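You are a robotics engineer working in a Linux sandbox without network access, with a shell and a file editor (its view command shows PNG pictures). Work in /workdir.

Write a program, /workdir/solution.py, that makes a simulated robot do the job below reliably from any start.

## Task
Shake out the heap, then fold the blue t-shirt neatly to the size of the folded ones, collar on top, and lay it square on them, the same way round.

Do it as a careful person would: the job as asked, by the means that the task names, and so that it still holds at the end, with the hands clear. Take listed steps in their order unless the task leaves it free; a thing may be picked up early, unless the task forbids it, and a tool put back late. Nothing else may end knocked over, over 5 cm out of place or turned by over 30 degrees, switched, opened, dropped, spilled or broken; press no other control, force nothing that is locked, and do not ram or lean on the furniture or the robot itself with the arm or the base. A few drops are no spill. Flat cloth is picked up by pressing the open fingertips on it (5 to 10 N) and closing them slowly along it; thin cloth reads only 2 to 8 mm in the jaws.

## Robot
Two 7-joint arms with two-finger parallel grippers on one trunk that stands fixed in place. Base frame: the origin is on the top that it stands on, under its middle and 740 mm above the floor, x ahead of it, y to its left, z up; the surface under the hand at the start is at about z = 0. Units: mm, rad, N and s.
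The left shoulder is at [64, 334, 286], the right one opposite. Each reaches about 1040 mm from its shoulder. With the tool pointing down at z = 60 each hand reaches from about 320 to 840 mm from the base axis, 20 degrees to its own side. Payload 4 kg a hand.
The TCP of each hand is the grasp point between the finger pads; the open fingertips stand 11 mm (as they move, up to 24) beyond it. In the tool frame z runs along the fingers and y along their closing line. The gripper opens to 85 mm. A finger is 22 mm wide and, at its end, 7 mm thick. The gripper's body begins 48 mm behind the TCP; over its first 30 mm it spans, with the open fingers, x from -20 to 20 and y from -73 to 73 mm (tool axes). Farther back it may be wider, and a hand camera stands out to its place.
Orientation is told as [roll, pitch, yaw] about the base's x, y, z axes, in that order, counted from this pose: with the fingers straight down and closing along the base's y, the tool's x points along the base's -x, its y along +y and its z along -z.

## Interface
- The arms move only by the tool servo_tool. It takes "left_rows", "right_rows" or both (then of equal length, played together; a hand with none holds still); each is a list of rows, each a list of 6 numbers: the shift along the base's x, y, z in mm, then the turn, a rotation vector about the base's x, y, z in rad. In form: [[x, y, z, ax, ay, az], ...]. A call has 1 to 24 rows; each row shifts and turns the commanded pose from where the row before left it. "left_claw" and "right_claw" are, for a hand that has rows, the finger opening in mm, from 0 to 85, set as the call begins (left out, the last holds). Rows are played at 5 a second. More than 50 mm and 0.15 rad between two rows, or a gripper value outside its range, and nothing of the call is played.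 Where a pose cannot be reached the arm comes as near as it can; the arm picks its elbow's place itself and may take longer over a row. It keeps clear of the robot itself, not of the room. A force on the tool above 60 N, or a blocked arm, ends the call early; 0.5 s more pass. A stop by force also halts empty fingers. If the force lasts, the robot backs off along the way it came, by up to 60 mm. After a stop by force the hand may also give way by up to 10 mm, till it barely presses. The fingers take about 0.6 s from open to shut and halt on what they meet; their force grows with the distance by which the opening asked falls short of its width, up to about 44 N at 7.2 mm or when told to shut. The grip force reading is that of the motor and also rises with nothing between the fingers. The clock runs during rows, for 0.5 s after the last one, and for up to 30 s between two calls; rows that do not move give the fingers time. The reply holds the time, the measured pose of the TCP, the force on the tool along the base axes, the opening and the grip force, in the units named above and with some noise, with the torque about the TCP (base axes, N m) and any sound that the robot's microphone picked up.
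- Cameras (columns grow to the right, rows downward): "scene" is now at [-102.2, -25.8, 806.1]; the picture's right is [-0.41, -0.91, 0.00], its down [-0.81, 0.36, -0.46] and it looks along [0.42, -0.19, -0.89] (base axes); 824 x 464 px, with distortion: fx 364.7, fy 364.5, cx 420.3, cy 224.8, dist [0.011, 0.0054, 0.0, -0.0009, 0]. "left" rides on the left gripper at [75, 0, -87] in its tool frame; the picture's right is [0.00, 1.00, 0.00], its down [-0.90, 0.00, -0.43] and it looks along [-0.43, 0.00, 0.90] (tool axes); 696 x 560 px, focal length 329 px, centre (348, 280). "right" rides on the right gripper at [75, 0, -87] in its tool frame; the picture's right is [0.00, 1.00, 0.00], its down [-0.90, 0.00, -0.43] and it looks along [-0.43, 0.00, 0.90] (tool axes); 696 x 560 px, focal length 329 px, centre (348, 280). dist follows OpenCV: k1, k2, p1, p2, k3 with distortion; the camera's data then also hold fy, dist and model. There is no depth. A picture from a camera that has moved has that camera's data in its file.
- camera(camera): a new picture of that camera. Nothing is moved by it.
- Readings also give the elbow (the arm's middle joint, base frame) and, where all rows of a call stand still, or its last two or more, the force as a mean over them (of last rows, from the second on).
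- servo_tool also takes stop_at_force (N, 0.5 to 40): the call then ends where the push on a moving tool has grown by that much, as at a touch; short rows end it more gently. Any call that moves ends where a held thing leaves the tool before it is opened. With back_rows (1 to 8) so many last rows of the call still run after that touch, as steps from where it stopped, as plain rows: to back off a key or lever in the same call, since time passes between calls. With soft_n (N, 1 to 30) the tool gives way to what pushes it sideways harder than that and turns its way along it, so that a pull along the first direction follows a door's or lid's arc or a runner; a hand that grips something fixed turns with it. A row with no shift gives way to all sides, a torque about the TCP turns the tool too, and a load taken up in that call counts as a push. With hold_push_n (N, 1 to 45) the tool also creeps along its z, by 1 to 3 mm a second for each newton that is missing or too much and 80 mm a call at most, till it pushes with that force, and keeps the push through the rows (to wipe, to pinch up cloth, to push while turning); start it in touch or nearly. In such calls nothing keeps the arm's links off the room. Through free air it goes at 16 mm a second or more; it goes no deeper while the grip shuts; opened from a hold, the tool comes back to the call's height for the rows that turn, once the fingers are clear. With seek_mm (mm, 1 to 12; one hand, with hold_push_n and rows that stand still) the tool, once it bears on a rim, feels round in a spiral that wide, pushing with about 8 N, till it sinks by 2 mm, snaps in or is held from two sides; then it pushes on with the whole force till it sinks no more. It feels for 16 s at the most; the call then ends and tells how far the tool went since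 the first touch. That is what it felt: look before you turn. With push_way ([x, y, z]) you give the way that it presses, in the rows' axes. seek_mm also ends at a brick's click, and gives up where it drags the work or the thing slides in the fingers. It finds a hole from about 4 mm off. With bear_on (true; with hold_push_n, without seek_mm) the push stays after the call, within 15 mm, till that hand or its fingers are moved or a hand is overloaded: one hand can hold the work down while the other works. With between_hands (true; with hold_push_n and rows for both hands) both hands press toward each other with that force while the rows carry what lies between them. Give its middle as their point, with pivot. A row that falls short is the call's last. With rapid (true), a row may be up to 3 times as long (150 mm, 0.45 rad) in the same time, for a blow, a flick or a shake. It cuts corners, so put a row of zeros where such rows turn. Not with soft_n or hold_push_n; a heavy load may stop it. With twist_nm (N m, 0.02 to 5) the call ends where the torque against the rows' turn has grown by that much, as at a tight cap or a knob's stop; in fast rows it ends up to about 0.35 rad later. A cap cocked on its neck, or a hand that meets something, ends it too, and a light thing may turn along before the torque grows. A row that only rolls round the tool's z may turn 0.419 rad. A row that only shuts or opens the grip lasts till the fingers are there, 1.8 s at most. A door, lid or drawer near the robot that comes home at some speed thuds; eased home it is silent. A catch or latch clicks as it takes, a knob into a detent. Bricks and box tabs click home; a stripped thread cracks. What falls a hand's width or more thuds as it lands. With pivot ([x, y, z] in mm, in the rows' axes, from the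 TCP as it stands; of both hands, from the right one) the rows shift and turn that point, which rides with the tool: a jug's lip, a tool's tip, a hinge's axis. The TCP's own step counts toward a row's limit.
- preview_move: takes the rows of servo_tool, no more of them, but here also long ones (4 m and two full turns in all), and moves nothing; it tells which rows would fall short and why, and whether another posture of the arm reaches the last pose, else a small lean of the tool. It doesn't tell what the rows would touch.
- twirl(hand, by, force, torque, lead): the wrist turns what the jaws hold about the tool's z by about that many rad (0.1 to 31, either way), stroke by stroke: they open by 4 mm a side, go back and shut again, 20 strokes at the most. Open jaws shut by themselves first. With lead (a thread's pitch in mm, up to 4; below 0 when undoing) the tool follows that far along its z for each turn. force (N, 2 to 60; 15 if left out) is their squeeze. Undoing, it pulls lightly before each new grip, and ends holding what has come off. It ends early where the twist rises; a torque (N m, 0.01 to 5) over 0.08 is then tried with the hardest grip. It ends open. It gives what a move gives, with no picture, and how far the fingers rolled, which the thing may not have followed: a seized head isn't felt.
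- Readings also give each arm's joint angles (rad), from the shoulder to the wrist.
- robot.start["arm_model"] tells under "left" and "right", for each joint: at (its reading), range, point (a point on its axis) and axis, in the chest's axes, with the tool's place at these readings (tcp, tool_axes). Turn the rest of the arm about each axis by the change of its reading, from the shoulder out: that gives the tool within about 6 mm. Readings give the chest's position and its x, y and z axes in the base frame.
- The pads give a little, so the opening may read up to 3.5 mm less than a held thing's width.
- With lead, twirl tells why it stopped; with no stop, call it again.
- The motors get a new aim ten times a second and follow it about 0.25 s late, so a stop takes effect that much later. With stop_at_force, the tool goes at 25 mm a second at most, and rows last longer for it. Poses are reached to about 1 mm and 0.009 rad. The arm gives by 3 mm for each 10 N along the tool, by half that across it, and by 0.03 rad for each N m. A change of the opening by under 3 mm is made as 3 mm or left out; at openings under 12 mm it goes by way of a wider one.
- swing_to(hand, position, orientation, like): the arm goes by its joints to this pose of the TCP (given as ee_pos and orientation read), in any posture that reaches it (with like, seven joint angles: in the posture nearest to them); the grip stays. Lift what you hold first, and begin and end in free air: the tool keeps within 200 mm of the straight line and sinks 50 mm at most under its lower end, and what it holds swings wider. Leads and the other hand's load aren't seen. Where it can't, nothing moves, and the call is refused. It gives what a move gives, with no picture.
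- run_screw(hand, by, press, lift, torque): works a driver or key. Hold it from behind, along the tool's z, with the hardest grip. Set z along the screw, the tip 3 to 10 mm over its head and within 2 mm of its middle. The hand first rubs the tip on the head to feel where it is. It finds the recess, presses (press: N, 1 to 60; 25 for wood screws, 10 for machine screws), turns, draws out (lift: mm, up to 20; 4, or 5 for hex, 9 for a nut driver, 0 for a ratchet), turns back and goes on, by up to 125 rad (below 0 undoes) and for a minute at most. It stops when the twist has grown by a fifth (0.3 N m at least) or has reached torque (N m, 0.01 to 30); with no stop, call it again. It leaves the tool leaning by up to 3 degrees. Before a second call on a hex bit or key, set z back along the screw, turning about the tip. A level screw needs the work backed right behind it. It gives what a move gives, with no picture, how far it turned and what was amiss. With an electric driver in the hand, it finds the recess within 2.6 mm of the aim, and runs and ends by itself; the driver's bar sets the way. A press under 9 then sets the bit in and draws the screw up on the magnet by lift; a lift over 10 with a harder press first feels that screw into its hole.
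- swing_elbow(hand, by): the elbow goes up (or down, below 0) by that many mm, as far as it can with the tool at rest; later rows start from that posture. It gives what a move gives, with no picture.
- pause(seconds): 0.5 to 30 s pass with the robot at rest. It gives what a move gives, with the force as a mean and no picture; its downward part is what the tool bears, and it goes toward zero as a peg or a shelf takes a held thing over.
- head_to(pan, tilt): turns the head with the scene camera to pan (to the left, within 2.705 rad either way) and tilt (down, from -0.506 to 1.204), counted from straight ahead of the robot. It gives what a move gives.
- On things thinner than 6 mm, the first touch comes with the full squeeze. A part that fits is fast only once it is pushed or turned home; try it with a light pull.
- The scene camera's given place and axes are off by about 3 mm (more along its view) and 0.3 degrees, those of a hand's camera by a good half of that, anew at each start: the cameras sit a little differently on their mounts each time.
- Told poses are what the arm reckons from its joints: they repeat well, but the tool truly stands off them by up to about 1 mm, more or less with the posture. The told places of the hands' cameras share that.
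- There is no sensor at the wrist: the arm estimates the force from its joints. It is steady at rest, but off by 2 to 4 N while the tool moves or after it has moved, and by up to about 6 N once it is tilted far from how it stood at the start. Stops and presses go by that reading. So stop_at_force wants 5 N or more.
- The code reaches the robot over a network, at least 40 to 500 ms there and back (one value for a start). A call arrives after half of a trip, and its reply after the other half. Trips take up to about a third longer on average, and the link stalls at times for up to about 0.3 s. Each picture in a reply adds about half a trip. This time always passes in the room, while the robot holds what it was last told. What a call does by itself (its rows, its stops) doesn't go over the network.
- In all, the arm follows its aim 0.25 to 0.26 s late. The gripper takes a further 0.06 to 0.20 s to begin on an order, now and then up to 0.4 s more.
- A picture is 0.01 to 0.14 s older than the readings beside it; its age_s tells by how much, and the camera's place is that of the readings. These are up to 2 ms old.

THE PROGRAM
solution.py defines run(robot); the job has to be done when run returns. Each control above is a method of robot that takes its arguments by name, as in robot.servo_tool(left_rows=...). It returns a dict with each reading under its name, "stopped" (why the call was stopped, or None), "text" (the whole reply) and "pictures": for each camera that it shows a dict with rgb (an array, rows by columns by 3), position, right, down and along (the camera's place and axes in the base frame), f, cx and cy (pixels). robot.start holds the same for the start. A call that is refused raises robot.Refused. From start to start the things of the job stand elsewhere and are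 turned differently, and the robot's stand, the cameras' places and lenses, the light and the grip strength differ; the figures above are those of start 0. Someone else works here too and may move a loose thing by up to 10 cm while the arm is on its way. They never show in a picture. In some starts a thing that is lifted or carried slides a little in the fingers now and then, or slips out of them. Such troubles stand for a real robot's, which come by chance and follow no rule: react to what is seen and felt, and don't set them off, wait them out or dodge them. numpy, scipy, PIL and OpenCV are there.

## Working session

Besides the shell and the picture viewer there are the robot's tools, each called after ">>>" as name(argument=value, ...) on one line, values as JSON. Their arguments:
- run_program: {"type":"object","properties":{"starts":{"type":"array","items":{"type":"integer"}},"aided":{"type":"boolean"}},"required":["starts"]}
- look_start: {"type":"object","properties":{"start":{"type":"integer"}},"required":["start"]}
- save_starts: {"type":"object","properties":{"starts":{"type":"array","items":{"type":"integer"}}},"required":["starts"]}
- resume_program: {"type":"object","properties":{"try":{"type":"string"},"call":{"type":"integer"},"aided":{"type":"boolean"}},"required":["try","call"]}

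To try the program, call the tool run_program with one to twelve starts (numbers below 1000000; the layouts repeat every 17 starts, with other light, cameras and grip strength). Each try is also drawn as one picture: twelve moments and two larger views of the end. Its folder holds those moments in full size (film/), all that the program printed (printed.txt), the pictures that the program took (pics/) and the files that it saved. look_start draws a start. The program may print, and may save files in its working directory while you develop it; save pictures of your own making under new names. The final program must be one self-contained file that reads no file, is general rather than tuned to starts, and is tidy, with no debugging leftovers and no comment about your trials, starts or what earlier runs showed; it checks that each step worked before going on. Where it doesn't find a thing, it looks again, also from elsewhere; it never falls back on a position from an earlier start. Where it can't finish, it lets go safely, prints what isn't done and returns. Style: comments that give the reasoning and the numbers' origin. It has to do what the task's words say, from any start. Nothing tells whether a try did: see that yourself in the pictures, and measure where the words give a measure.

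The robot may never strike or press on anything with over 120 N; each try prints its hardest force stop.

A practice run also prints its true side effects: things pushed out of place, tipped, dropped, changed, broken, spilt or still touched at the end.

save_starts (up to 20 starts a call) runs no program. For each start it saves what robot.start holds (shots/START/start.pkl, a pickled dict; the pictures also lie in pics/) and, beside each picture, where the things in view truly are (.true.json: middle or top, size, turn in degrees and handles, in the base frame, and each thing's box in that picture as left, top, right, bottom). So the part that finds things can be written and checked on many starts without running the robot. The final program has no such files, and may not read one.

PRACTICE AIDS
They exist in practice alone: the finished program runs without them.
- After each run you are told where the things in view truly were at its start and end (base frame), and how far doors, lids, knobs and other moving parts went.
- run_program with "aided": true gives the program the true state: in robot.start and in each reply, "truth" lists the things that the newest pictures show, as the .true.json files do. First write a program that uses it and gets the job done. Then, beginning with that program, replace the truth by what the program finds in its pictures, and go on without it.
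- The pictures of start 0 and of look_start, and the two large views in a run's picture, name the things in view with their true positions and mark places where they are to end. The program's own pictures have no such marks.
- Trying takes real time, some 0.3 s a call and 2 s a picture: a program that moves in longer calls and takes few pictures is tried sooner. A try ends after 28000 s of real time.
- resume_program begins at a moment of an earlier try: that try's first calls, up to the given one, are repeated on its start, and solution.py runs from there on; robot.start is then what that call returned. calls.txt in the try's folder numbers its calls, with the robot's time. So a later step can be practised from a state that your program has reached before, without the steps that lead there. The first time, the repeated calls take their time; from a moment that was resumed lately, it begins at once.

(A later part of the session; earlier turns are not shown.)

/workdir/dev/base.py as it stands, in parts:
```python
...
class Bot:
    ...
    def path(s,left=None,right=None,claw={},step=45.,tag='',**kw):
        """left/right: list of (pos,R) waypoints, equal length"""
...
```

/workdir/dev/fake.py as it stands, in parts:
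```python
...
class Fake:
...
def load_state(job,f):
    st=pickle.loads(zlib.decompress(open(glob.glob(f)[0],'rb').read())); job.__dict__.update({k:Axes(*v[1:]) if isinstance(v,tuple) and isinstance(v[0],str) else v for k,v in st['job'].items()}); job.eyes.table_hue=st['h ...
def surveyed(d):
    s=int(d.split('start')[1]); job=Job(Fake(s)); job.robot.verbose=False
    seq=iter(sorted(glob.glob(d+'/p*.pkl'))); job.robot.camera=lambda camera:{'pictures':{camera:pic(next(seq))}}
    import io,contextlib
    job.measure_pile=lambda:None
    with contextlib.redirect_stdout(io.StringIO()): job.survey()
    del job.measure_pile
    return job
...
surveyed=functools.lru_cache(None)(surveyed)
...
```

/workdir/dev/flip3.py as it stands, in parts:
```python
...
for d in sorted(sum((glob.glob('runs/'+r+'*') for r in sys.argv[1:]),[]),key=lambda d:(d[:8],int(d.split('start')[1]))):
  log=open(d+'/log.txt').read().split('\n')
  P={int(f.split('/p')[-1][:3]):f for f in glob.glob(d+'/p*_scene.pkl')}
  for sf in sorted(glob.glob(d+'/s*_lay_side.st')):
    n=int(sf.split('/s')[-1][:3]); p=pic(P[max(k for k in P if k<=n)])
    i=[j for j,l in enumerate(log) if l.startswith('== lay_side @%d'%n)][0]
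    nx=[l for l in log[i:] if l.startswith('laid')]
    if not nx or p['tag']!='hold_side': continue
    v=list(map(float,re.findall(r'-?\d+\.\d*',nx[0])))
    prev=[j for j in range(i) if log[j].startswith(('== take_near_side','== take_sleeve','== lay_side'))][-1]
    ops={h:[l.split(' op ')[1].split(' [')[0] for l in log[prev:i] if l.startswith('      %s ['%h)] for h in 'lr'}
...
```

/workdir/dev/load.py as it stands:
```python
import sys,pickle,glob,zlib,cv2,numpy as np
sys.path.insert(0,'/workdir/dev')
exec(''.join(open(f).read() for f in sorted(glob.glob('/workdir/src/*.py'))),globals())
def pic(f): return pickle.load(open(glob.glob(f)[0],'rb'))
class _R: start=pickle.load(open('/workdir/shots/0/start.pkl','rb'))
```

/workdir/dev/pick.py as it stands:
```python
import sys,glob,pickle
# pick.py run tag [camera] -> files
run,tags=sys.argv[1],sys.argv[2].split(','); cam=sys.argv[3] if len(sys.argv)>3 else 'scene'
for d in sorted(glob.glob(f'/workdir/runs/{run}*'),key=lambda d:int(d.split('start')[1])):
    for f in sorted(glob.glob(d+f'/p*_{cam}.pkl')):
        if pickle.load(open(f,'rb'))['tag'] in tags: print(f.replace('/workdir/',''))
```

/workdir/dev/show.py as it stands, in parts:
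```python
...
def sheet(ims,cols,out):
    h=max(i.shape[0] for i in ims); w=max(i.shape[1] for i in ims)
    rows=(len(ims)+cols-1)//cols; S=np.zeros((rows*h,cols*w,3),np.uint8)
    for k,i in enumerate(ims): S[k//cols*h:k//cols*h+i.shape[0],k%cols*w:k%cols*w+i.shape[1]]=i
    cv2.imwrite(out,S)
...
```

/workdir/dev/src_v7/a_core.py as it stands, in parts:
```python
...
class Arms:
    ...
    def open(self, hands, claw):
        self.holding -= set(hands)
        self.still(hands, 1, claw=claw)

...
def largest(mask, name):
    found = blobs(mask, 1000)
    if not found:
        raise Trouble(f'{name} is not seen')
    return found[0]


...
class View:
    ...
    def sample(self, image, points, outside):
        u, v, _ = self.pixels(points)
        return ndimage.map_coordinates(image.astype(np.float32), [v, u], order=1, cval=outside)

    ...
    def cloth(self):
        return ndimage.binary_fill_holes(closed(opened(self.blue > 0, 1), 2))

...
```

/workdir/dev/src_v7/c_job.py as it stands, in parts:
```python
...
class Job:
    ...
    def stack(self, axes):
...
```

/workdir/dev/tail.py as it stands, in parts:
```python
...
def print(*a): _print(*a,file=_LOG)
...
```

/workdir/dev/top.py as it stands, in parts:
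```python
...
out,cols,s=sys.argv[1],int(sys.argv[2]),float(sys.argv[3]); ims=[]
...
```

View /tmp/a.png

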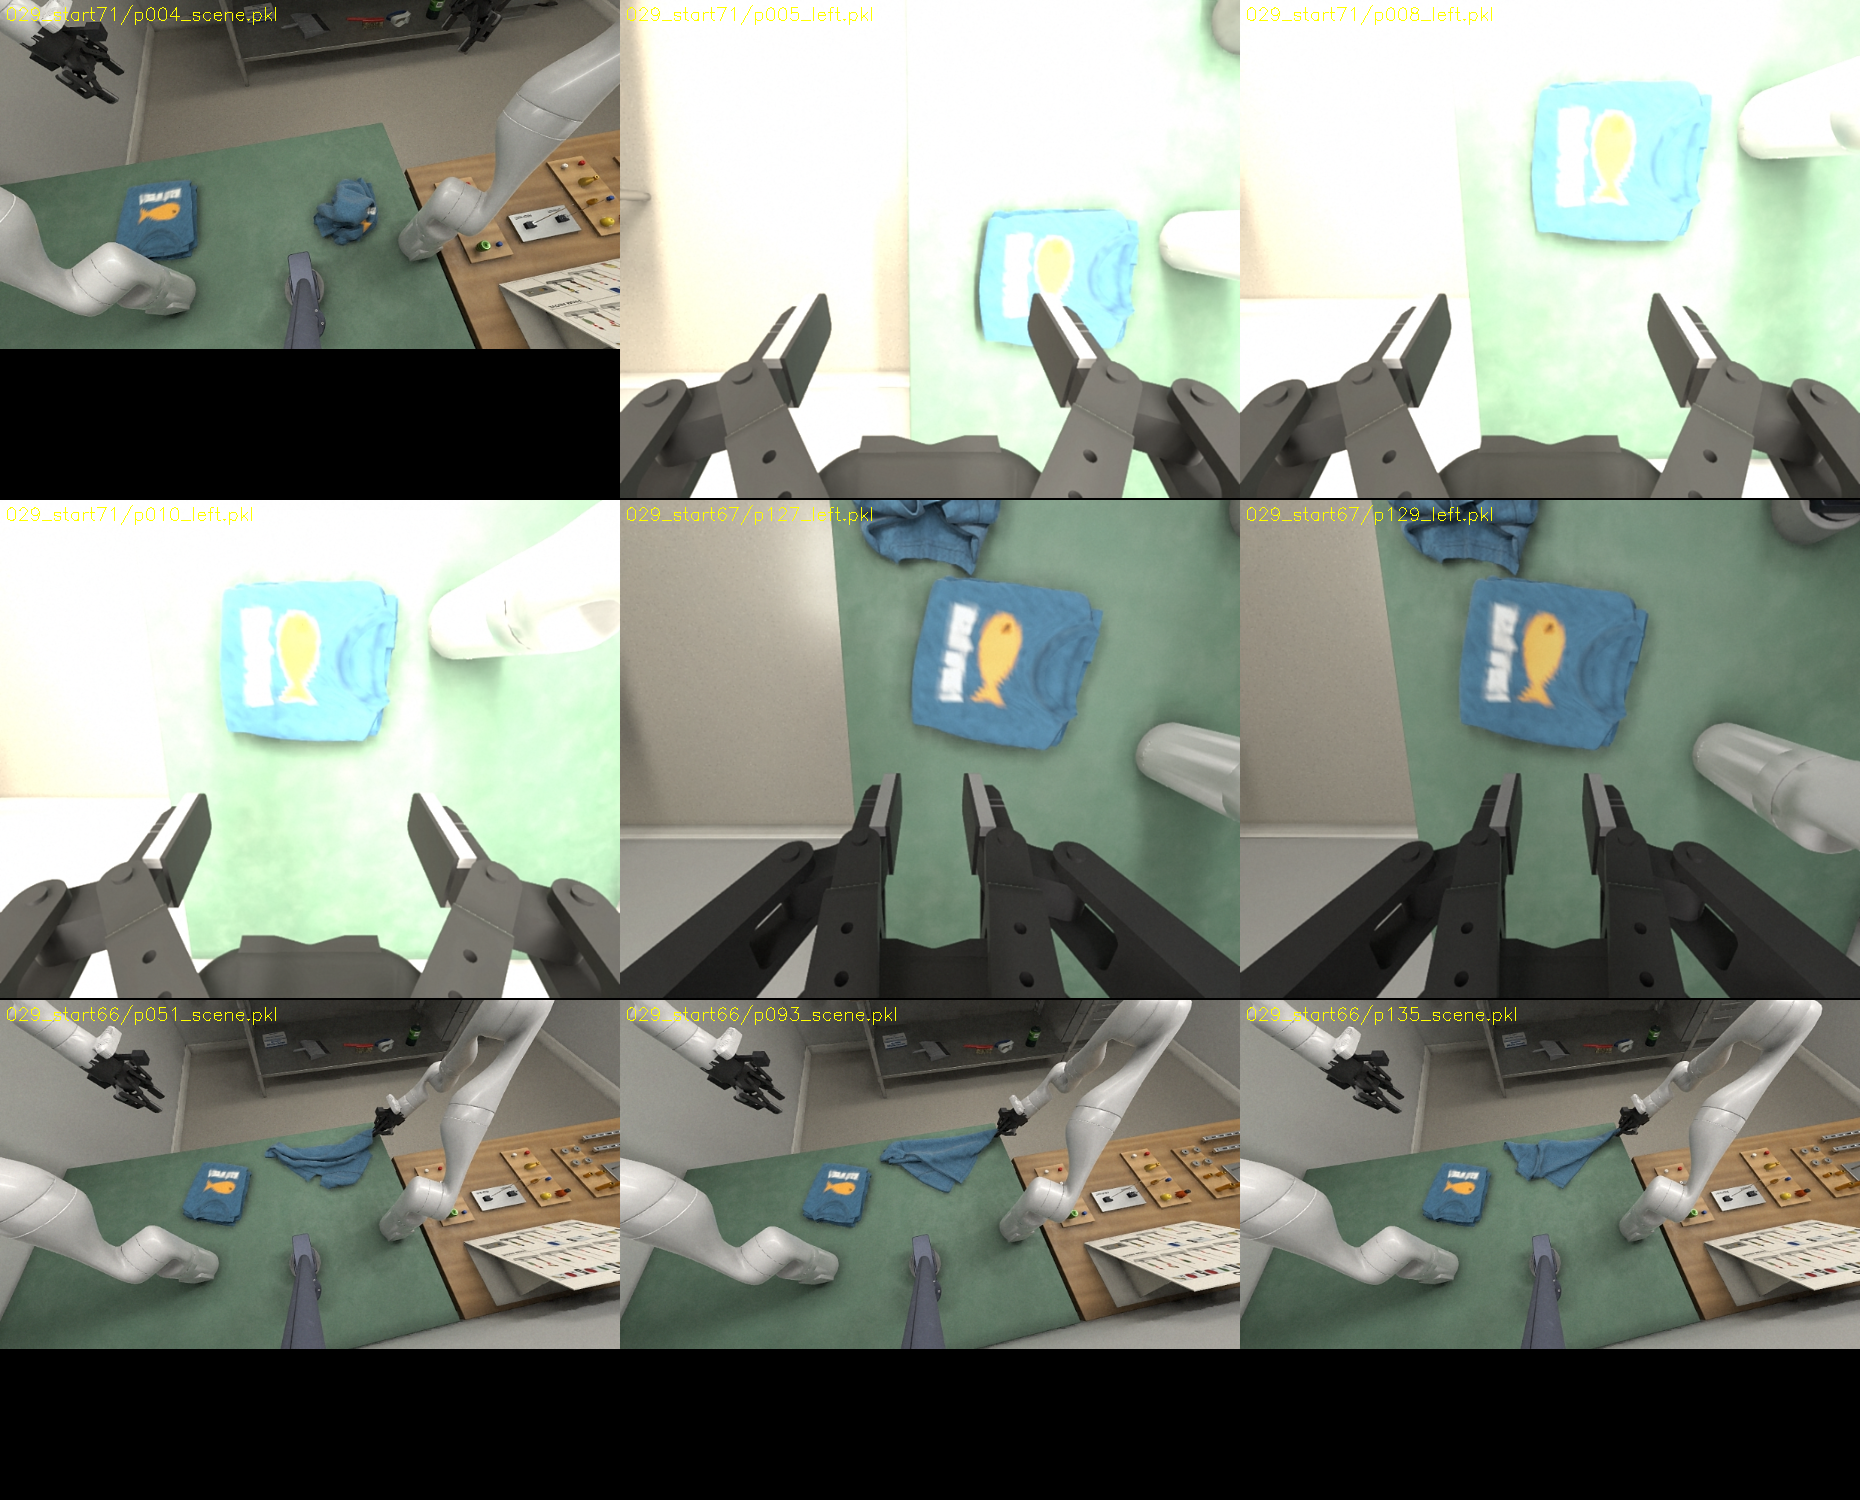

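```bash
cd /workdir && python3 - <<'P'
exec(open('dev/fake.py').read())
import glob
job=surveyed('runs/029_start71'); print(job.eyes.table_hue)
p=pic('runs/029_start71/p010_left.pkl'); v=View(p,job.eyes.table_hue['left'])
for name,(x,y) in dict(shirt=(400,170),shirt2=(270,250),table=(350,330),table2=(500,60),fish=(335,170),text=(285,180)).items(): print(name,p['rgb'][y,x],np.round(v.hue[y,x]*100),round(100*v.blue[y,x]))
# exposure statistics
rows=[]
for d in sorted(glob.glob('runs/02[789]*')):
    out=[]
    for cam,k in (('scene',0),('left',0),('right',0)):
        f=sorted(glob.glob(d+'/p*_%s.pkl'%cam))[0]; im=pic(f)['rgb']; h=im.shape[0]
        out.append('%s med %3d clip %.2f'%(cam,np.median(im[:h//2,:,1]),(im[:h//2,:,1]>=253).mean()))
    print(d,*out)
P
F=$(python3 dev/pick.py 029_start66 take_sleeve); BOX=150,600,-450,150 Z=2 GAIN=1.6 python3 dev/top.py /tmp/a.png 3 1 $F
```

```text
Traceback (most recent call last):
  File "<stdin>", line 3, in <module>
  File "<string>", line 50, in surveyed
  File "<string>", line 8, in __init__
FileNotFoundError: [Errno 2] No such file or directory: '/workdir/shots/71/start.pkl'
```

View /tmp/a.png

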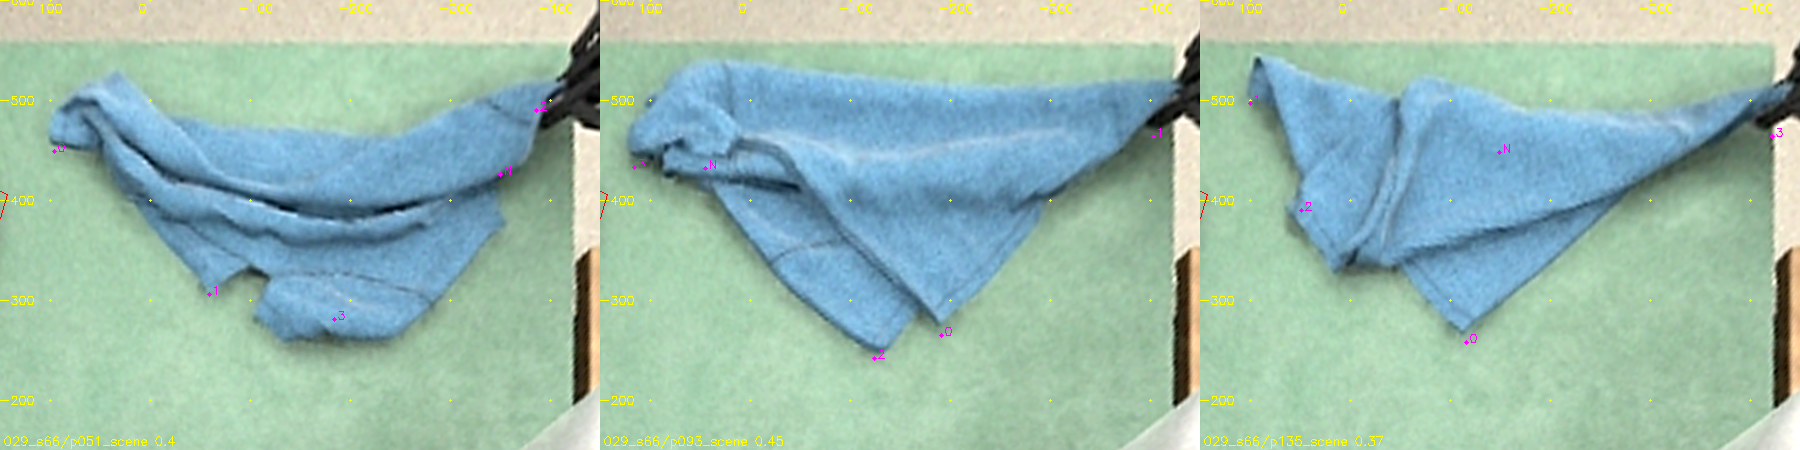

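```bash
cd /workdir && sed -i "s/job=Job(Fake(s)); job.robot.verbose=False/job=Job(Fake(s%17)); job.robot.verbose=False/" dev/fake.py && python3 - <<'P'
exec(open('dev/fake.py').read())
import glob
job=surveyed('runs/029_start71'); print({k:v*100 for k,v in job.eyes.table_hue.items()})
p=pic('runs/029_start71/p010_left.pkl'); v=View(p,job.eyes.table_hue['left'])
for name,(x,y) in dict(shirt=(400,170),shirt2=(270,250),table=(350,330),table2=(500,60),fish=(335,170),text=(285,180)).items(): print(name,p['rgb'][y,x],np.round(v.hue[y,x]*100),round(100*v.blue[y,x]))
for d in sorted(glob.glob('runs/02[789]*')):
    out=[]
    for cam,k in (('scene',0),('left',0),('right',0)):
        f=sorted(glob.glob(d+'/p*_%s.pkl'%cam))[0]; im=pic(f)['rgb']; h=im.shape[0]
        out.append('%s med %3d clip %.2f'%(cam,np.median(im[:h//2,:,1]),(im[:h//2,:,1]>=253).mean()))
    print(d,*out)
P
ls shots
```

```text
{'scene': array([ 20.1, -18.3], dtype=float32), 'left': array([ 0., -0.], dtype=float32), 'right': array([ 11.8, -23.7], dtype=float32)}
shirt [173 252 254] [37.  1.] -19
shirt2 [170 248 255] [37.  3.] -14
table [231 255 227] [ 10. -12.] -43
table2 [254 254 253] [-0. -0.] -27
fish [255 255 173] [  0. -38.] -96
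text [254 254 255] [-0.  0.] -27
runs/027_start34 scene med 142 clip 0.00 left med 164 clip 0.00 right med 144 clip 0.00
runs/027_start35 scene med 146 clip 0.00 left med 138 clip 0.00 right med 175 clip 0.00
runs/027_start36 scene med 120 clip 0.00 left med 115 clip 0.00 right med 142 clip 0.00
runs/027_start37 scene med 130 clip 0.00 left med 123 clip 0.00 right med 145 clip 0.00
runs/027_start38 scene med 135 clip 0.00 left med 147 clip 0.00 right med 145 clip 0.00
runs/027_start39 scene med 147 clip 0.00 left med 166 clip 0.01 right med 181 clip 0.00
runs/027_start40 scene med 119 clip 0.00 left med 128 clip 0.00 right med 104 clip 0.00
runs/027_start41 scene med 119 clip 0.00 left med 132 clip 0.00 right med 132 clip 0.00
runs/027_start42 scene med 117 clip 0.00 left med 130 clip 0.00 right med 146 clip 0.00
runs/027_start43 scene med 128 clip 0.00 left med 137 clip 0.00 right med 139 clip 0.00
runs/027_start44 scene med 109 clip 0.00 left med 119 clip 0.00 right med 125 clip 0.00
runs/027_start45 scene med 144 clip 0.00 left med 143 clip 0.00 right med 147 clip 0.00
runs/028_start46 scene med 145 clip 0.00 left med 166 clip 0.00 right med 152 clip 0.00
runs/028_start47 scene med 121 clip 0.00 left med 128 clip 0.00 right med 143 clip 0.00
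runs/028_start48 scene med 132 clip 0.00 left med 130 clip 0.00 right med 140 clip 0.00
runs/028_start49 scene med 121 clip 0.00 left med 128 clip 0.00 right med 134 clip 0.00
runs/028_start50 scene med 142 clip 0.00 left med 172 clip 0.01 right med 164 clip 0.00
runs/028_start51 scene med 113 clip 0.00 left med 133 clip 0.00 right med 114 clip 0.00
runs/028_start53 scene med 112 clip 0.00 left med 147 clip 0.00 right med 118 clip 0.00
runs/028_start54 scene med 140 clip 0.00 left med 161 clip 0.00 right med 147 clip 0.00
runs/028_start55 scene med 154 clip 0.01 left med 170 clip 0.01 right med 152 clip 0.00
runs/028_start58 scene med 157 clip 0.00 left med 173 clip 0.01 right med 159 clip 0.00
runs/028_start59 scene med 111 clip 0.00 left med 133 clip 0.00 right med 129 clip 0.00
runs/028_start61 scene med 127 clip 0.00 left med 144 clip 0.00 right med 122 clip 0.00
runs/029_start62 scene med 138 clip 0.00 left med 135 clip 0.00 right med 125 clip 0.00
runs/029_start63 scene med 152 clip 0.00 left med 145 clip 0.00 right med 145 clip 0.00
runs/029_start64 scene med 122 clip 0.00 left med 124 clip 0.00 right med 130 clip 0.00
runs/029_start65 scene med  93 clip 0.00 left med 145 clip 0.00 right med 128 clip 0.00
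runs/029_start66 scene med 119 clip 0.00 left med 127 clip 0.00 right med 121 clip 0.00
runs/029_start67 scene med 142 clip 0.00 left med 157 clip 0.00 right med 163 clip 0.00
runs/029_start68 scene med 155 clip 0.00 left med 193 clip 0.03 right med 160 clip 0.00
runs/029_start69 scene med 110 clip 0.00 left med  90 clip 0.00 right med 118 clip 0.00
runs/029_start70 scene med 126 clip 0.00 left med 131 clip 0.00 right med 134 clip 0.00
runs/029_start71 scene med 116 clip 0.00 left med 255 clip 0.91 right med 139 clip 0.00
runs/029_start72 scene med 131 clip 0.00 left med 147 clip 0.00 right med 134 clip 0.00
runs/029_start73 scene med 119 clip 0.00 left med 131 clip 0.00 right med 149 clip 0.00
0
1
10
11
12
13
14
15
16
2
3
4
5
6
7
8
9
```

>>> save_starts(starts=[71,1001,1002,1003,1004,1005,1006,1007,1008,1009,1010,1011,1012,1013,1014,1015,1016,1017,1018,1019])

```text
shots/71: start.pkl, pics/000_scene.true.json, pics/000_right.true.json, pics/000_left.true.json
shots/1001: start.pkl, pics/000_scene.true.json, pics/000_right.true.json, pics/000_left.true.json
shots/1002: start.pkl, pics/000_scene.true.json, pics/000_right.true.json, pics/000_left.true.json
shots/1003: start.pkl, pics/000_scene.true.json, pics/000_right.true.json, pics/000_left.true.json
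shots/1004: start.pkl, pics/000_scene.true.json, pics/000_right.true.json, pics/000_left.true.json
shots/1005: start.pkl, pics/000_scene.true.json, pics/000_right.true.json, pics/000_left.true.json
shots/1006: start.pkl, pics/000_scene.true.json, pics/000_right.true.json, pics/000_left.true.json
shots/1007: start.pkl, pics/000_scene.true.json, pics/000_right.true.json, pics/000_left.true.json
shots/1008: start.pkl, pics/000_scene.true.json, pics/000_right.true.json, pics/000_left.true.json
shots/1009: start.pkl, pics/000_scene.true.json, pics/000_right.true.json, pics/000_left.true.json
shots/1010: start.pkl, pics/000_scene.true.json, pics/000_right.true.json, pics/000_left.true.json
shots/1011: start.pkl, pics/000_scene.true.json, pics/000_right.true.json, pics/000_left.true.json
shots/1012: start.pkl, pics/000_scene.true.json, pics/000_right.true.json, pics/000_left.true.json
shots/1013: start.pkl, pics/000_scene.true.json, pics/000_right.true.json, pics/000_left.true.json
shots/1014: start.pkl, pics/000_scene.true.json, pics/000_right.true.json, pics/000_left.true.json
shots/1015: start.pkl, pics/000_scene.true.json, pics/000_right.true.json, pics/000_left.true.json
shots/1016: start.pkl, pics/000_scene.true.json, pics/000_right.true.json, pics/000_left.true.json
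shots/1017: start.pkl, pics/000_scene.true.json, pics/000_right.true.json, pics/000_left.true.json
shots/1018: start.pkl, pics/000_scene.true.json, pics/000_right.true.json, pics/000_left.true.json
shots/1019: start.pkl, pics/000_scene.true.json, pics/000_right.true.json, pics/000_left.true.json
```

>>> save_starts(starts=[1020,1021,1022,1023,1024,1025,1026,1027,1028,1029,1030,1031,1032,1033,1034,1035,1036,1037,1038,1039])

```text
shots/1020: start.pkl, pics/000_scene.true.json, pics/000_right.true.json, pics/000_left.true.json
shots/1021: start.pkl, pics/000_scene.true.json, pics/000_right.true.json, pics/000_left.true.json
shots/1022: start.pkl, pics/000_scene.true.json, pics/000_right.true.json, pics/000_left.true.json
shots/1023: start.pkl, pics/000_scene.true.json, pics/000_right.true.json, pics/000_left.true.json
shots/1024: start.pkl, pics/000_scene.true.json, pics/000_right.true.json, pics/000_left.true.json
shots/1025: start.pkl, pics/000_scene.true.json, pics/000_right.true.json, pics/000_left.true.json
shots/1026: start.pkl, pics/000_scene.true.json, pics/000_right.true.json, pics/000_left.true.json
shots/1027: start.pkl, pics/000_scene.true.json, pics/000_right.true.json, pics/000_left.true.json
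shots/1028: start.pkl, pics/000_scene.true.json, pics/000_right.true.json, pics/000_left.true.json
shots/1029: start.pkl, pics/000_scene.true.json, pics/000_right.true.json, pics/000_left.true.json
shots/1030: start.pkl, pics/000_scene.true.json, pics/000_right.true.json, pics/000_left.true.json
shots/1031: start.pkl, pics/000_scene.true.json, pics/000_right.true.json, pics/000_left.true.json
shots/1032: start.pkl, pics/000_scene.true.json, pics/000_right.true.json, pics/000_left.true.json
shots/1033: start.pkl, pics/000_scene.true.json, pics/000_right.true.json, pics/000_left.true.json
shots/1034: start.pkl, pics/000_scene.true.json, pics/000_right.true.json, pics/000_left.true.json
shots/1035: start.pkl, pics/000_scene.true.json, pics/000_right.true.json, pics/000_left.true.json
shots/1036: start.pkl, pics/000_scene.true.json, pics/000_right.true.json, pics/000_left.true.json
shots/1037: start.pkl, pics/000_scene.true.json, pics/000_right.true.json, pics/000_left.true.json
shots/1038: start.pkl, pics/000_scene.true.json, pics/000_right.true.json, pics/000_left.true.json
shots/1039: start.pkl, pics/000_scene.true.json, pics/000_right.true.json, pics/000_left.true.json
```

>>> save_starts(starts=[1040,1041,1042,1043,1044,1045,1046,1047,1048,1049,1050,1051,1052,1053,1054,1055,1056,1057,1058,1059])

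```text
shots/1040: start.pkl, pics/000_scene.true.json, pics/000_right.true.json, pics/000_left.true.json
shots/1041: start.pkl, pics/000_scene.true.json, pics/000_right.true.json, pics/000_left.true.json
shots/1042: start.pkl, pics/000_scene.true.json, pics/000_right.true.json, pics/000_left.true.json
shots/1043: start.pkl, pics/000_scene.true.json, pics/000_right.true.json, pics/000_left.true.json
shots/1044: start.pkl, pics/000_scene.true.json, pics/000_right.true.json, pics/000_left.true.json
shots/1045: start.pkl, pics/000_scene.true.json, pics/000_right.true.json, pics/000_left.true.json
shots/1046: start.pkl, pics/000_scene.true.json, pics/000_right.true.json, pics/000_left.true.json
shots/1047: start.pkl, pics/000_scene.true.json, pics/000_right.true.json, pics/000_left.true.json
shots/1048: start.pkl, pics/000_scene.true.json, pics/000_right.true.json, pics/000_left.true.json
shots/1049: start.pkl, pics/000_scene.true.json, pics/000_right.true.json, pics/000_left.true.json
shots/1050: start.pkl, pics/000_scene.true.json, pics/000_right.true.json, pics/000_left.true.json
shots/1051: start.pkl, pics/000_scene.true.json, pics/000_right.true.json, pics/000_left.true.json
shots/1052: start.pkl, pics/000_scene.true.json, pics/000_right.true.json, pics/000_left.true.json
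shots/1053: start.pkl, pics/000_scene.true.json, pics/000_right.true.json, pics/000_left.true.json
shots/1054: start.pkl, pics/000_scene.true.json, pics/000_right.true.json, pics/000_left.true.json
shots/1055: start.pkl, pics/000_scene.true.json, pics/000_right.true.json, pics/000_left.true.json
shots/1056: start.pkl, pics/000_scene.true.json, pics/000_right.true.json, pics/000_left.true.json
shots/1057: start.pkl, pics/000_scene.true.json, pics/000_right.true.json, pics/000_left.true.json
shots/1058: start.pkl, pics/000_scene.true.json, pics/000_right.true.json, pics/000_left.true.json
shots/1059: start.pkl, pics/000_scene.true.json, pics/000_right.true.json, pics/000_left.true.json
```

```bash
cd /workdir && cat > dev/expo.py <<'E'
import pickle,glob,numpy as np,cv2
rows=[]
for d in sorted(glob.glob('shots/*'),key=lambda d:int(d[6:])):
    st=pickle.load(open(d+'/start.pkl','rb')); out=[]
    for cam in ('scene','left','right'):
        im=st['pictures'][cam]['rgb']; h=im.shape[0]; out+=[np.median(im[:h//2,:,1]),100*(im[:h//2,:,1]>=253).mean()]
    rows.append([int(d[6:])]+out)
rows=np.array(rows); np.set_printoptions(linewidth=200,suppress=True,precision=0)
for k,c in enumerate(('scene','left','right')):
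    o=np.argsort(rows[:,1+2*k]); print(c); print(' low ',rows[o[:6]][:,[0,1+2*k]].tolist()); print(' high',rows[o[-8:]][:,[0,1+2*k,2+2*k]].round().tolist())
E
python3 dev/expo.py
```

```text
scene
 low  [[10.0, 98.0], [1026.0, 103.0], [1036.0, 104.0], [0.0, 105.0], [1052.0, 107.0], [7.0, 108.0]]
 high [[1019.0, 156.0, 3.0], [1023.0, 156.0, 2.0], [1035.0, 157.0, 2.0], [1050.0, 158.0, 3.0], [1046.0, 159.0, 3.0], [1014.0, 162.0, 3.0], [1005.0, 169.0, 4.0], [4.0, 173.0, 0.0]]
left
 low  [[1020.0, 98.0], [1012.0, 104.0], [1021.0, 108.0], [6.0, 108.0], [1031.0, 108.0], [3.0, 115.0]]
 high [[1035.0, 159.0, 1.0], [1047.0, 161.0, 1.0], [1033.0, 162.0, 0.0], [1039.0, 163.0, 0.0], [1005.0, 166.0, 0.0], [1032.0, 167.0, 1.0], [5.0, 188.0, 2.0], [71.0, 255.0, 92.0]]
right
 low  [[1054.0, 117.0], [1021.0, 119.0], [1036.0, 124.0], [0.0, 128.0], [16.0, 128.0], [7.0, 128.0]]
 high [[1051.0, 178.0, 0.0], [1005.0, 179.0, 0.0], [1001.0, 179.0, 0.0], [1047.0, 181.0, 0.0], [1032.0, 181.0, 0.0], [1019.0, 185.0, 0.0], [1042.0, 186.0, 0.0], [1014.0, 196.0, 2.0]]
```

```bash
cd /workdir && python3 - <<'P'
import cv2,numpy as np,sys,pickle,glob
sys.path.insert(0,'dev'); from show import sheet
ims=[]
for s in (71,3,5,1023,1040,1006):
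    st=pickle.load(open(f'shots/{s}/start.pkl','rb'))
    im=st['pictures']['left']['rgb'][...,::-1].copy(); cv2.putText(im,str(s),(5,30),0,1,(0,0,255),2); ims.append(cv2.resize(im,None,fx=.6,fy=.6)); print(s,st['left_ee_pos'],{k:v for k,v in st['pictures']['left'].items() if k not in('rgb','right','down','along')})
sheet(ims,3,'/tmp/a.png')
P
python3 - <<'P'
import pickle,glob,numpy as np
for d in sorted(glob.glob('/workdir/runs/029*')+glob.glob('/workdir/runs/023_start3')):
    print(d[-14:],[int(np.median(pickle.load(open(f,'rb'))['rgb'][:280,:,1])) for f in sorted(glob.glob(d+'/p*_left.pkl'))][:22])
P
```

```text
71 [457.0, -48.8, 369.3] {'position': array([382.2, -49.9, 456.3]), 'f': 328.8, 'cx': 348.0, 'cy': 280.0, 'age_s': 0.076}
3 [452.3, -82.1, 328.2] {'position': array([377.3, -80.9, 415.4]), 'f': 328.8, 'cx': 348.0, 'cy': 280.0, 'age_s': 0.032}
5 [541.0, -48.8, 296.4] {'position': array([464.9, -49.3, 383.3]), 'f': 328.8, 'cx': 348.0, 'cy': 280.0, 'age_s': 0.018}
1023 [458.8, -28.8, 369.3] {'position': array([382.8, -28.2, 456.4]), 'f': 328.8, 'cx': 348.0, 'cy': 280.0, 'age_s': 0.105}
1040 [456.7, -52.9, 369.1] {'position': array([381.8, -52.1, 456.3]), 'f': 328.8, 'cx': 348.0, 'cy': 280.0, 'age_s': 0.08}
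1006 [543.2, -2.3, 303.1] {'position': array([467.5,  -3. , 390.4]), 'f': 328.8, 'cx': 348.0, 'cy': 280.0, 'age_s': 0.108}
uns/023_start3 [132, 128, 114, 127, 130]
ns/029_start62 [135, 146, 134, 121, 140, 140]
ns/029_start63 [145, 154, 148, 157, 151, 175, 167, 162, 173, 147, 142, 150, 151, 162, 143]
ns/029_start64 [124, 127, 120, 117, 131, 128, 126, 126, 124, 123, 122, 116]
ns/029_start65 [145, 147, 136, 135, 139, 148, 136, 151, 135, 132, 139, 138]
ns/029_start66 [127, 125, 125, 131, 135, 139, 142, 146, 132, 142, 134, 147]
ns/029_start67 [157, 140, 136, 136, 144, 128, 145, 147, 154, 137, 146, 138]
ns/029_start68 [193, 158, 180, 145, 164, 171, 177, 173, 167, 176, 173, 161]
ns/029_start69 [90, 91, 91, 86, 93, 96, 98, 93, 83, 88, 98, 86]
ns/029_start70 [131, 129, 127, 128, 118, 129, 117, 130, 127, 133, 136, 138]
ns/029_start71 [255, 255, 255]
ns/029_start72 [147, 131, 143, 136, 136, 136, 128, 140, 138]
ns/029_start73 [131, 122, 122, 114, 122, 125]
```

View /tmp/a.png

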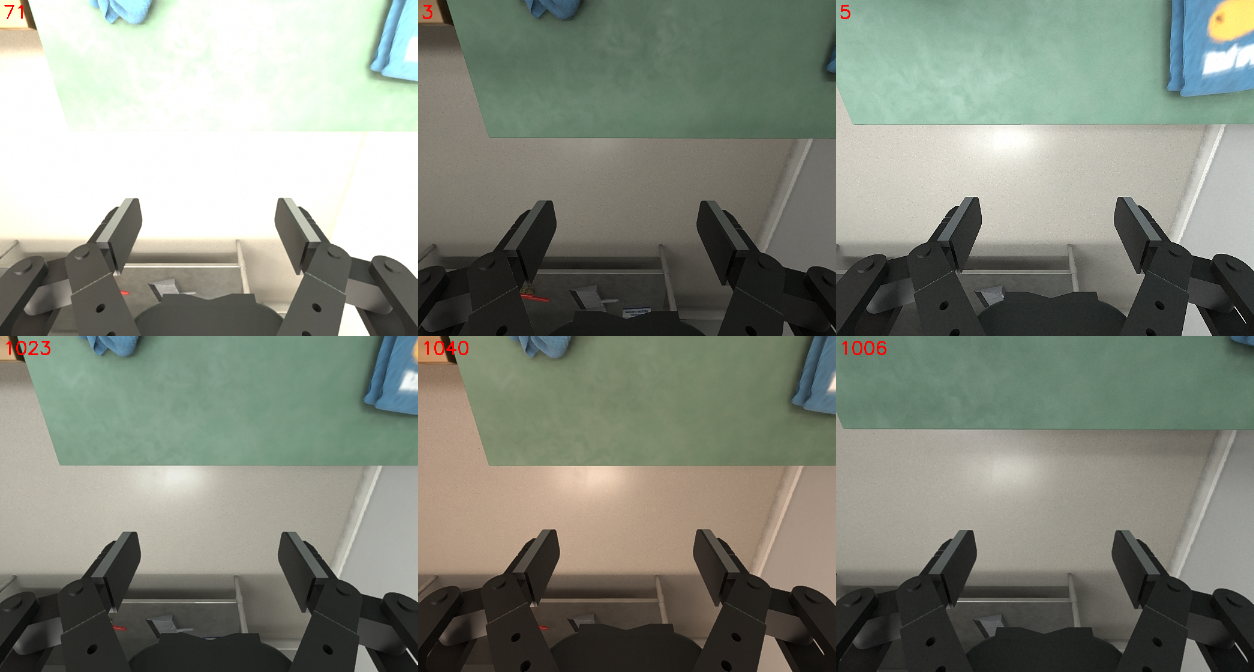

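```bash
cd /workdir && cat > dev/droop.py <<'E'
exec(open('dev/fake.py').read())
import glob,re,sys
rows=[]
for d in sorted(sum((glob.glob('runs/'+r+'*') for r in sys.argv[1:]),[]),key=lambda d:(d[:8],int(d.split('start')[1]))):
  log=open(d+'/log.txt').read().split('\n')
  P={int(f.split('/p')[-1][:3]):f for f in glob.glob(d+'/p*_scene.pkl')}
  for sf in sorted(glob.glob(d+'/s*_lay_side.st')):
    n=int(sf.split('/s')[-1][:3]); p=pic(P[max(k for k in P if k<=n)]); job=Job(Fake()); st=load_state(job,sf)
    i=[j for j,l in enumerate(log) if l.startswith('== lay_side @%d'%n)][0]
    nx=[l for l in log[i:] if l.startswith('laid')]
    if not nx or p['tag']!='hold_side': continue
    v=list(map(float,re.findall(r'-?\d+\.\d*',nx[0])))
    prev=[j for j in range(i) if log[j].startswith(('== take_near_side','== take_sleeve','== lay_side'))][-1]
    view=View(p,st['hue']['scene'],st['shift']['scene']); cloth=view.cloth(); R=st['aim']['right'][0]; L=st['aim']['left'][0]
    ys=np.arange(-60,520,10); dz=np.arange(0,600,2)
    pts=R+np.stack(np.broadcast_arrays(0,ys[:,None],-dz[None]),-1); m=view.sample(cloth,pts,0)>0.5
    m=largest(m,'x') ; low=np.where(m,dz,0).max(1)
    hem=low[ys<=60].max(); pit=low[(ys>=100)&(ys<=230)].min()
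    over=ys[m[:,75:130].any(1)].max()-(L-R)[1]
    rows.append((hem-pit,'%s %3d %-9s hem %3d pit %3d droop %4d collar %3.0f | ang %5.1f miss %2.0f %2.0f %2.0f uL %3.0f uR %3.0f N %s'%(d[5:].replace('_start',' '),n,log[prev].split()[1][5:],hem,pit,hem-pit,over,v[2],v[4],v[5],v[6],v[7],v[9],(np.array(p['truth']['neck'])-L).round())))
for r in sorted(rows): print(r[1])
E
python3 dev/droop.py 028 029
```

```text
028 50 161 ide       hem 202 pit 252 droop  -50 collar  69 | ang -13.7 miss 25 17  0 uL  81 uR 128 N [ -16.   68. -132.]
028 61 146 sleeve    hem 246 pit 272 droop  -26 collar  55 | ang   5.0 miss  6  6  0 uL 182 uR 102 N [ -21.   49. -222.]
029 63 121 near_side hem 296 pit 318 droop  -22 collar  43 | ang   1.6 miss 10  2  0 uL 212 uR 152 N [  36.   42. -238.]
029 64  60 sleeve    hem 196 pit 210 droop  -14 collar  40 | ang  22.4 miss 19 81  0 uL 163 uR -16 N [ -19.   38. -214.]
029 67  92 near_side hem 336 pit 348 droop  -12 collar  68 | ang   1.8 miss  4  9 14 uL 198 uR 139 N [   6.   65. -240.]
028 50 112 sleeve    hem 288 pit 298 droop  -10 collar  55 | ang  -1.9 miss  4 18  0 uL 166 uR 128 N [ -27.   60. -215.]
028 46 104 sleeve    hem 266 pit 274 droop   -8 collar  55 | ang  10.7 miss  1 10  2 uL 202 uR  89 N [ -23.   51. -205.]
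028 47 100 near_side hem 302 pit 308 droop   -6 collar  69 | ang  -3.2 miss  5  7 60 uL 150 uR 121 N [  16.   59. -190.]
028 47 109 ide       hem 308 pit 314 droop   -6 collar  79 | ang  -0.9 miss  3  7 21 uL 156 uR 113 N [   6.   59. -189.]
028 54 102 sleeve    hem 270 pit 276 droop   -6 collar  65 | ang  10.3 miss  3 10  0 uL 195 uR  84 N [ -18.   50. -219.]
028 58  97 near_side hem 320 pit 326 droop   -6 collar  58 | ang  -1.9 miss  2  4  0 uL 171 uR 134 N [  22.   61. -205.]
028 58  60 sleeve    hem 258 pit 262 droop   -4 collar  65 | ang   6.3 miss  4  8  0 uL 166 uR  80 N [ -33.   55. -205.]
028 48  97 near_side hem 340 pit 342 droop   -2 collar  65 | ang  -5.2 miss  4  8  0 uL 165 uR 150 N [   6.   67. -183.]
029 65  81 near_side hem 330 pit 330 droop    0 collar  48 | ang   2.4 miss  2  9  3 uL 206 uR 142 N [  38.   48. -225.]
029 72 107 sleeve    hem 274 pit 274 droop    0 collar  50 | ang   9.1 miss  2  9  0 uL 192 uR  89 N [ -41.   41. -217.]
028 47  60 sleeve    hem 282 pit 280 droop    2 collar  65 | ang  -1.3 miss  5 10  0 uL 165 uR 124 N [ -33.   56. -206.]
029 68 113 near_side hem 320 pit 318 droop    2 collar  68 | ang  -0.9 miss  3 10 32 uL 170 uR 127 N [  -5.   65. -205.]
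029 73  76 near_side hem 318 pit 316 droop    2 collar   8 | ang  -1.6 miss  4 18 16 uL 161 uR 121 N [  17.   18. -231.]
028 47  79 near_side hem 330 pit 326 droop    4 collar  30 | ang  -4.7 miss  2 16 21 uL 178 uR 160 N [  49.   27. -195.]
029 62  76 near_side hem 328 pit 324 droop    4 collar  18 | ang  -0.5 miss  3 30 17 uL 196 uR 150 N [  51.   18. -237.]
029 67  60 sleeve    hem 282 pit 278 droop    4 collar  70 | ang   1.9 miss  5  9  0 uL 170 uR 110 N [ -40.   57. -215.]
029 69  60 sleeve    hem 276 pit 272 droop    4 collar  40 | ang   6.7 miss 11 29  0 uL 183 uR  93 N [ -49.   37. -220.]
029 70  60 sleeve    hem 304 pit 300 droop    4 collar  60 | ang   5.1 miss  2  8  0 uL 183 uR 103 N [ -22.   52. -213.]
028 53  60 sleeve    hem 306 pit 296 droop   10 collar  65 | ang   4.3 miss  7  3  0 uL 192 uR 116 N [ -19.   50. -212.]
029 73  60 sleeve    hem 190 pit 180 droop   10 collar  50 | ang  18.9 miss  8 79 22 uL 174 uR  16 N [ -22.   48. -200.]
029 73  94 near_side hem 320 pit 310 droop   10 collar  38 | ang  -5.7 miss  7 27 13 uL 163 uR 150 N [  53.   40. -199.]
028 59  78 near_side hem 324 pit 312 droop   12 collar  49 | ang   4.5 miss  1  4  8 uL 206 uR 128 N [  13.   52. -248.]
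029 68  60 sleeve    hem 308 pit 296 droop   12 collar  60 | ang   3.2 miss  3  4  0 uL 179 uR 110 N [ -26.   58. -203.]
028 46 128 near_side hem 340 pit 326 droop   14 collar   7 | ang   4.3 miss  3  7 30 uL 213 uR 136 N [   9.   21. -278.]
028 59  60 sleeve    hem 200 pit 186 droop   14 collar  45 | ang  19.8 miss  3 71 18 uL 172 uR   6 N [ -31.   49. -211.]
028 59  94 near_side hem 320 pit 306 droop   14 collar  63 | ang   2.1 miss  1  5  0 uL 193 uR 131 N [ -10.   57. -227.]
028 50 152 near_side hem 300 pit 280 droop   20 collar  79 | ang -12.1 miss  3  9 51 uL  98 uR 133 N [ -26.   64. -130.]
028 55  79 near_side hem 326 pit 306 droop   20 collar  38 | ang   0.7 miss  2  7  5 uL 197 uR 142 N [  21.   43. -228.]
029 70  76 near_side hem 346 pit 322 droop   24 collar  28 | ang   0.1 miss  1  6  0 uL 202 uR 153 N [  47.   32. -232.]
028 51  60 sleeve    hem 306 pit 280 droop   26 collar  65 | ang   5.2 miss  2  6  0 uL 190 uR 109 N [ -21.   55. -214.]
029 72 125 near_side hem 370 pit 344 droop   26 collar  41 | ang  -1.7 miss  3 27 38 uL 212 uR 176 N [  28.   37. -250.]
029 64  76 near_side hem 334 pit 306 droop   28 collar  58 | ang   3.1 miss  2  9  9 uL 202 uR 134 N [  -7.   58. -232.]
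029 65  60 sleeve    hem 294 pit 264 droop   30 collar  50 | ang   4.7 miss  3  8  0 uL 185 uR 108 N [ -19.   46. -203.]
028 48  79 near_side hem 354 pit 322 droop   32 collar  13 | ang  -4.2 miss  6 17  0 uL 174 uR 154 N [  29.   22. -241.]
028 53  79 near_side hem 370 pit 334 droop   36 collar  61 | ang  -1.9 miss  3  7  1 uL 201 uR 167 N [  -6.   50. -232.]
029 63 102 sleeve    hem 242 pit 196 droop   46 collar  50 | ang  10.2 miss 10 44  0 uL 177 uR  67 N [ -27.   31. -214.]
029 64  92 near_side hem 358 pit 312 droop   46 collar  78 | ang   0.1 miss  3  4  0 uL 196 uR 147 N [  -2.   76. -232.]
029 62  60 sleeve    hem 228 pit 180 droop   48 collar  50 | ang  26.3 miss  4 72 29 uL 187 uR -12 N [ -18.   44. -200.]
028 50 128 near_side hem 356 pit 304 droop   52 collar  45 | ang -16.1 miss 17 16  6 uL 106 uR 163 N [  19.   59. -173.]
029 67  76 near_side hem 370 pit 318 droop   52 collar  28 | ang  -1.0 miss  2 24  2 uL 201 uR 160 N [  46.   32. -231.]
028 58  79 near_side hem 348 pit 288 droop   60 collar  31 | ang   1.7 miss  2 11  3 uL 204 uR 142 N [  27.   45. -237.]
029 62 124 near_side hem 366 pit 306 droop   60 collar  68 | ang  -3.7 miss  3 15 79 uL 178 uR 153 N [   9.   62. -174.]
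028 48  60 sleeve    hem 314 pit 252 droop   62 collar  45 | ang   2.3 miss  2  5  0 uL 184 uR 122 N [  -8.   54. -205.]
028 55  60 sleeve    hem 338 pit 276 droop   62 collar  55 | ang   6.7 miss  2  3  0 uL 193 uR 105 N [ -22.   45. -216.]
028 51 100 near_side hem 368 pit 302 droop   66 collar  66 | ang -11.7 miss  7 12  0 uL 140 uR 170 N [  -6.   59. -185.]
028 54 121 near_side hem 360 pit 294 droop   66 collar  33 | ang   0.5 miss  2 11  0 uL 197 uR 145 N [   9.   34. -258.]
029 68  76 near_side hem 378 pit 300 droop   78 collar  28 | ang -11.4 miss 18 14  0 uL 139 uR 163 N [  38.   25. -242.]
029 69  92 near_side hem 374 pit 296 droop   78 collar  78 | ang  -4.8 miss  3  8  0 uL 174 uR 158 N [ -42.   66. -226.]
028 61 162 near_side hem 376 pit 296 droop   80 collar  57 | ang  -0.0 miss  6  6  4 uL 191 uR 141 N [ -41.   47. -216.]
028 48 152 near_side hem 394 pit 304 droop   90 collar  41 | ang -18.3 miss  6 16 13 uL  88 uR 160 N [ -37.   34. -191.]
029 62 140 near_side hem 392 pit 298 droop   94 collar  98 | ang -11.8 miss  2 24 49 uL 123 uR 151 N [   1.   72. -178.]
029 73 126 near_side hem 392 pit 294 droop   98 collar  48 | ang  -5.3 miss  5 15 36 uL 162 uR 147 N [  47.   54. -184.]
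028 48 136 near_side hem 368 pit 262 droop  106 collar  72 | ang -11.5 miss  5 11 41 uL 113 uR 141 N [ -22.   55. -120.]
029 62  92 near_side hem 406 pit 300 droop  106 collar  28 | ang  -6.0 miss  4 21  3 uL 163 uR 152 N [ -38.   25. -217.]
029 72 162 near_side hem 374 pit 260 droop  114 collar  28 | ang   2.2 miss  6 32  0 uL 172 uR 111 N [  19.   40. -232.]
028 51  79 near_side hem 396 pit 280 droop  116 collar  37 | ang  -5.0 miss  8 16  0 uL 165 uR 151 N [  24.   34. -248.]
029 72 141 near_side hem 410 pit 294 droop  116 collar  68 | ang  -7.1 miss  4 27  7 uL 162 uR 161 N [ -37.   54. -208.]
028 48 115 near_side hem 434 pit 298 droop  136 collar  69 | ang -15.7 miss  9 11  0 uL 109 uR 167 N [ -24.   64. -211.]
029 68  92 near_side hem 382 pit 246 droop  136 collar  58 | ang -14.7 miss 22  8  0 uL  93 uR 138 N [ -19.   55. -218.]
029 69  76 near_side hem 422 pit 278 droop  144 collar  28 | ang -11.6 miss 15  8  0 uL 107 uR 134 N [  14.   46. -236.]
029 73 142 near_side hem 424 pit 276 droop  148 collar  68 | ang -20.5 miss 29 10  0 uL  68 uR 154 N [   9.   75. -224.]
029 62 108 near_side hem 420 pit 260 droop  160 collar  48 | ang -15.3 miss 13 11  0 uL  97 uR 147 N [  12.   49. -235.]
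029 73 110 near_side hem 424 pit 264 droop  160 collar  58 | ang -17.4 miss 17  8  0 uL  90 uR 154 N [ -21.   63. -230.]
028 51 119 near_side hem 442 pit 280 droop  162 collar  63 | ang -19.6 miss  7 12 15 uL  85 uR 171 N [ -17.   53. -178.]
```

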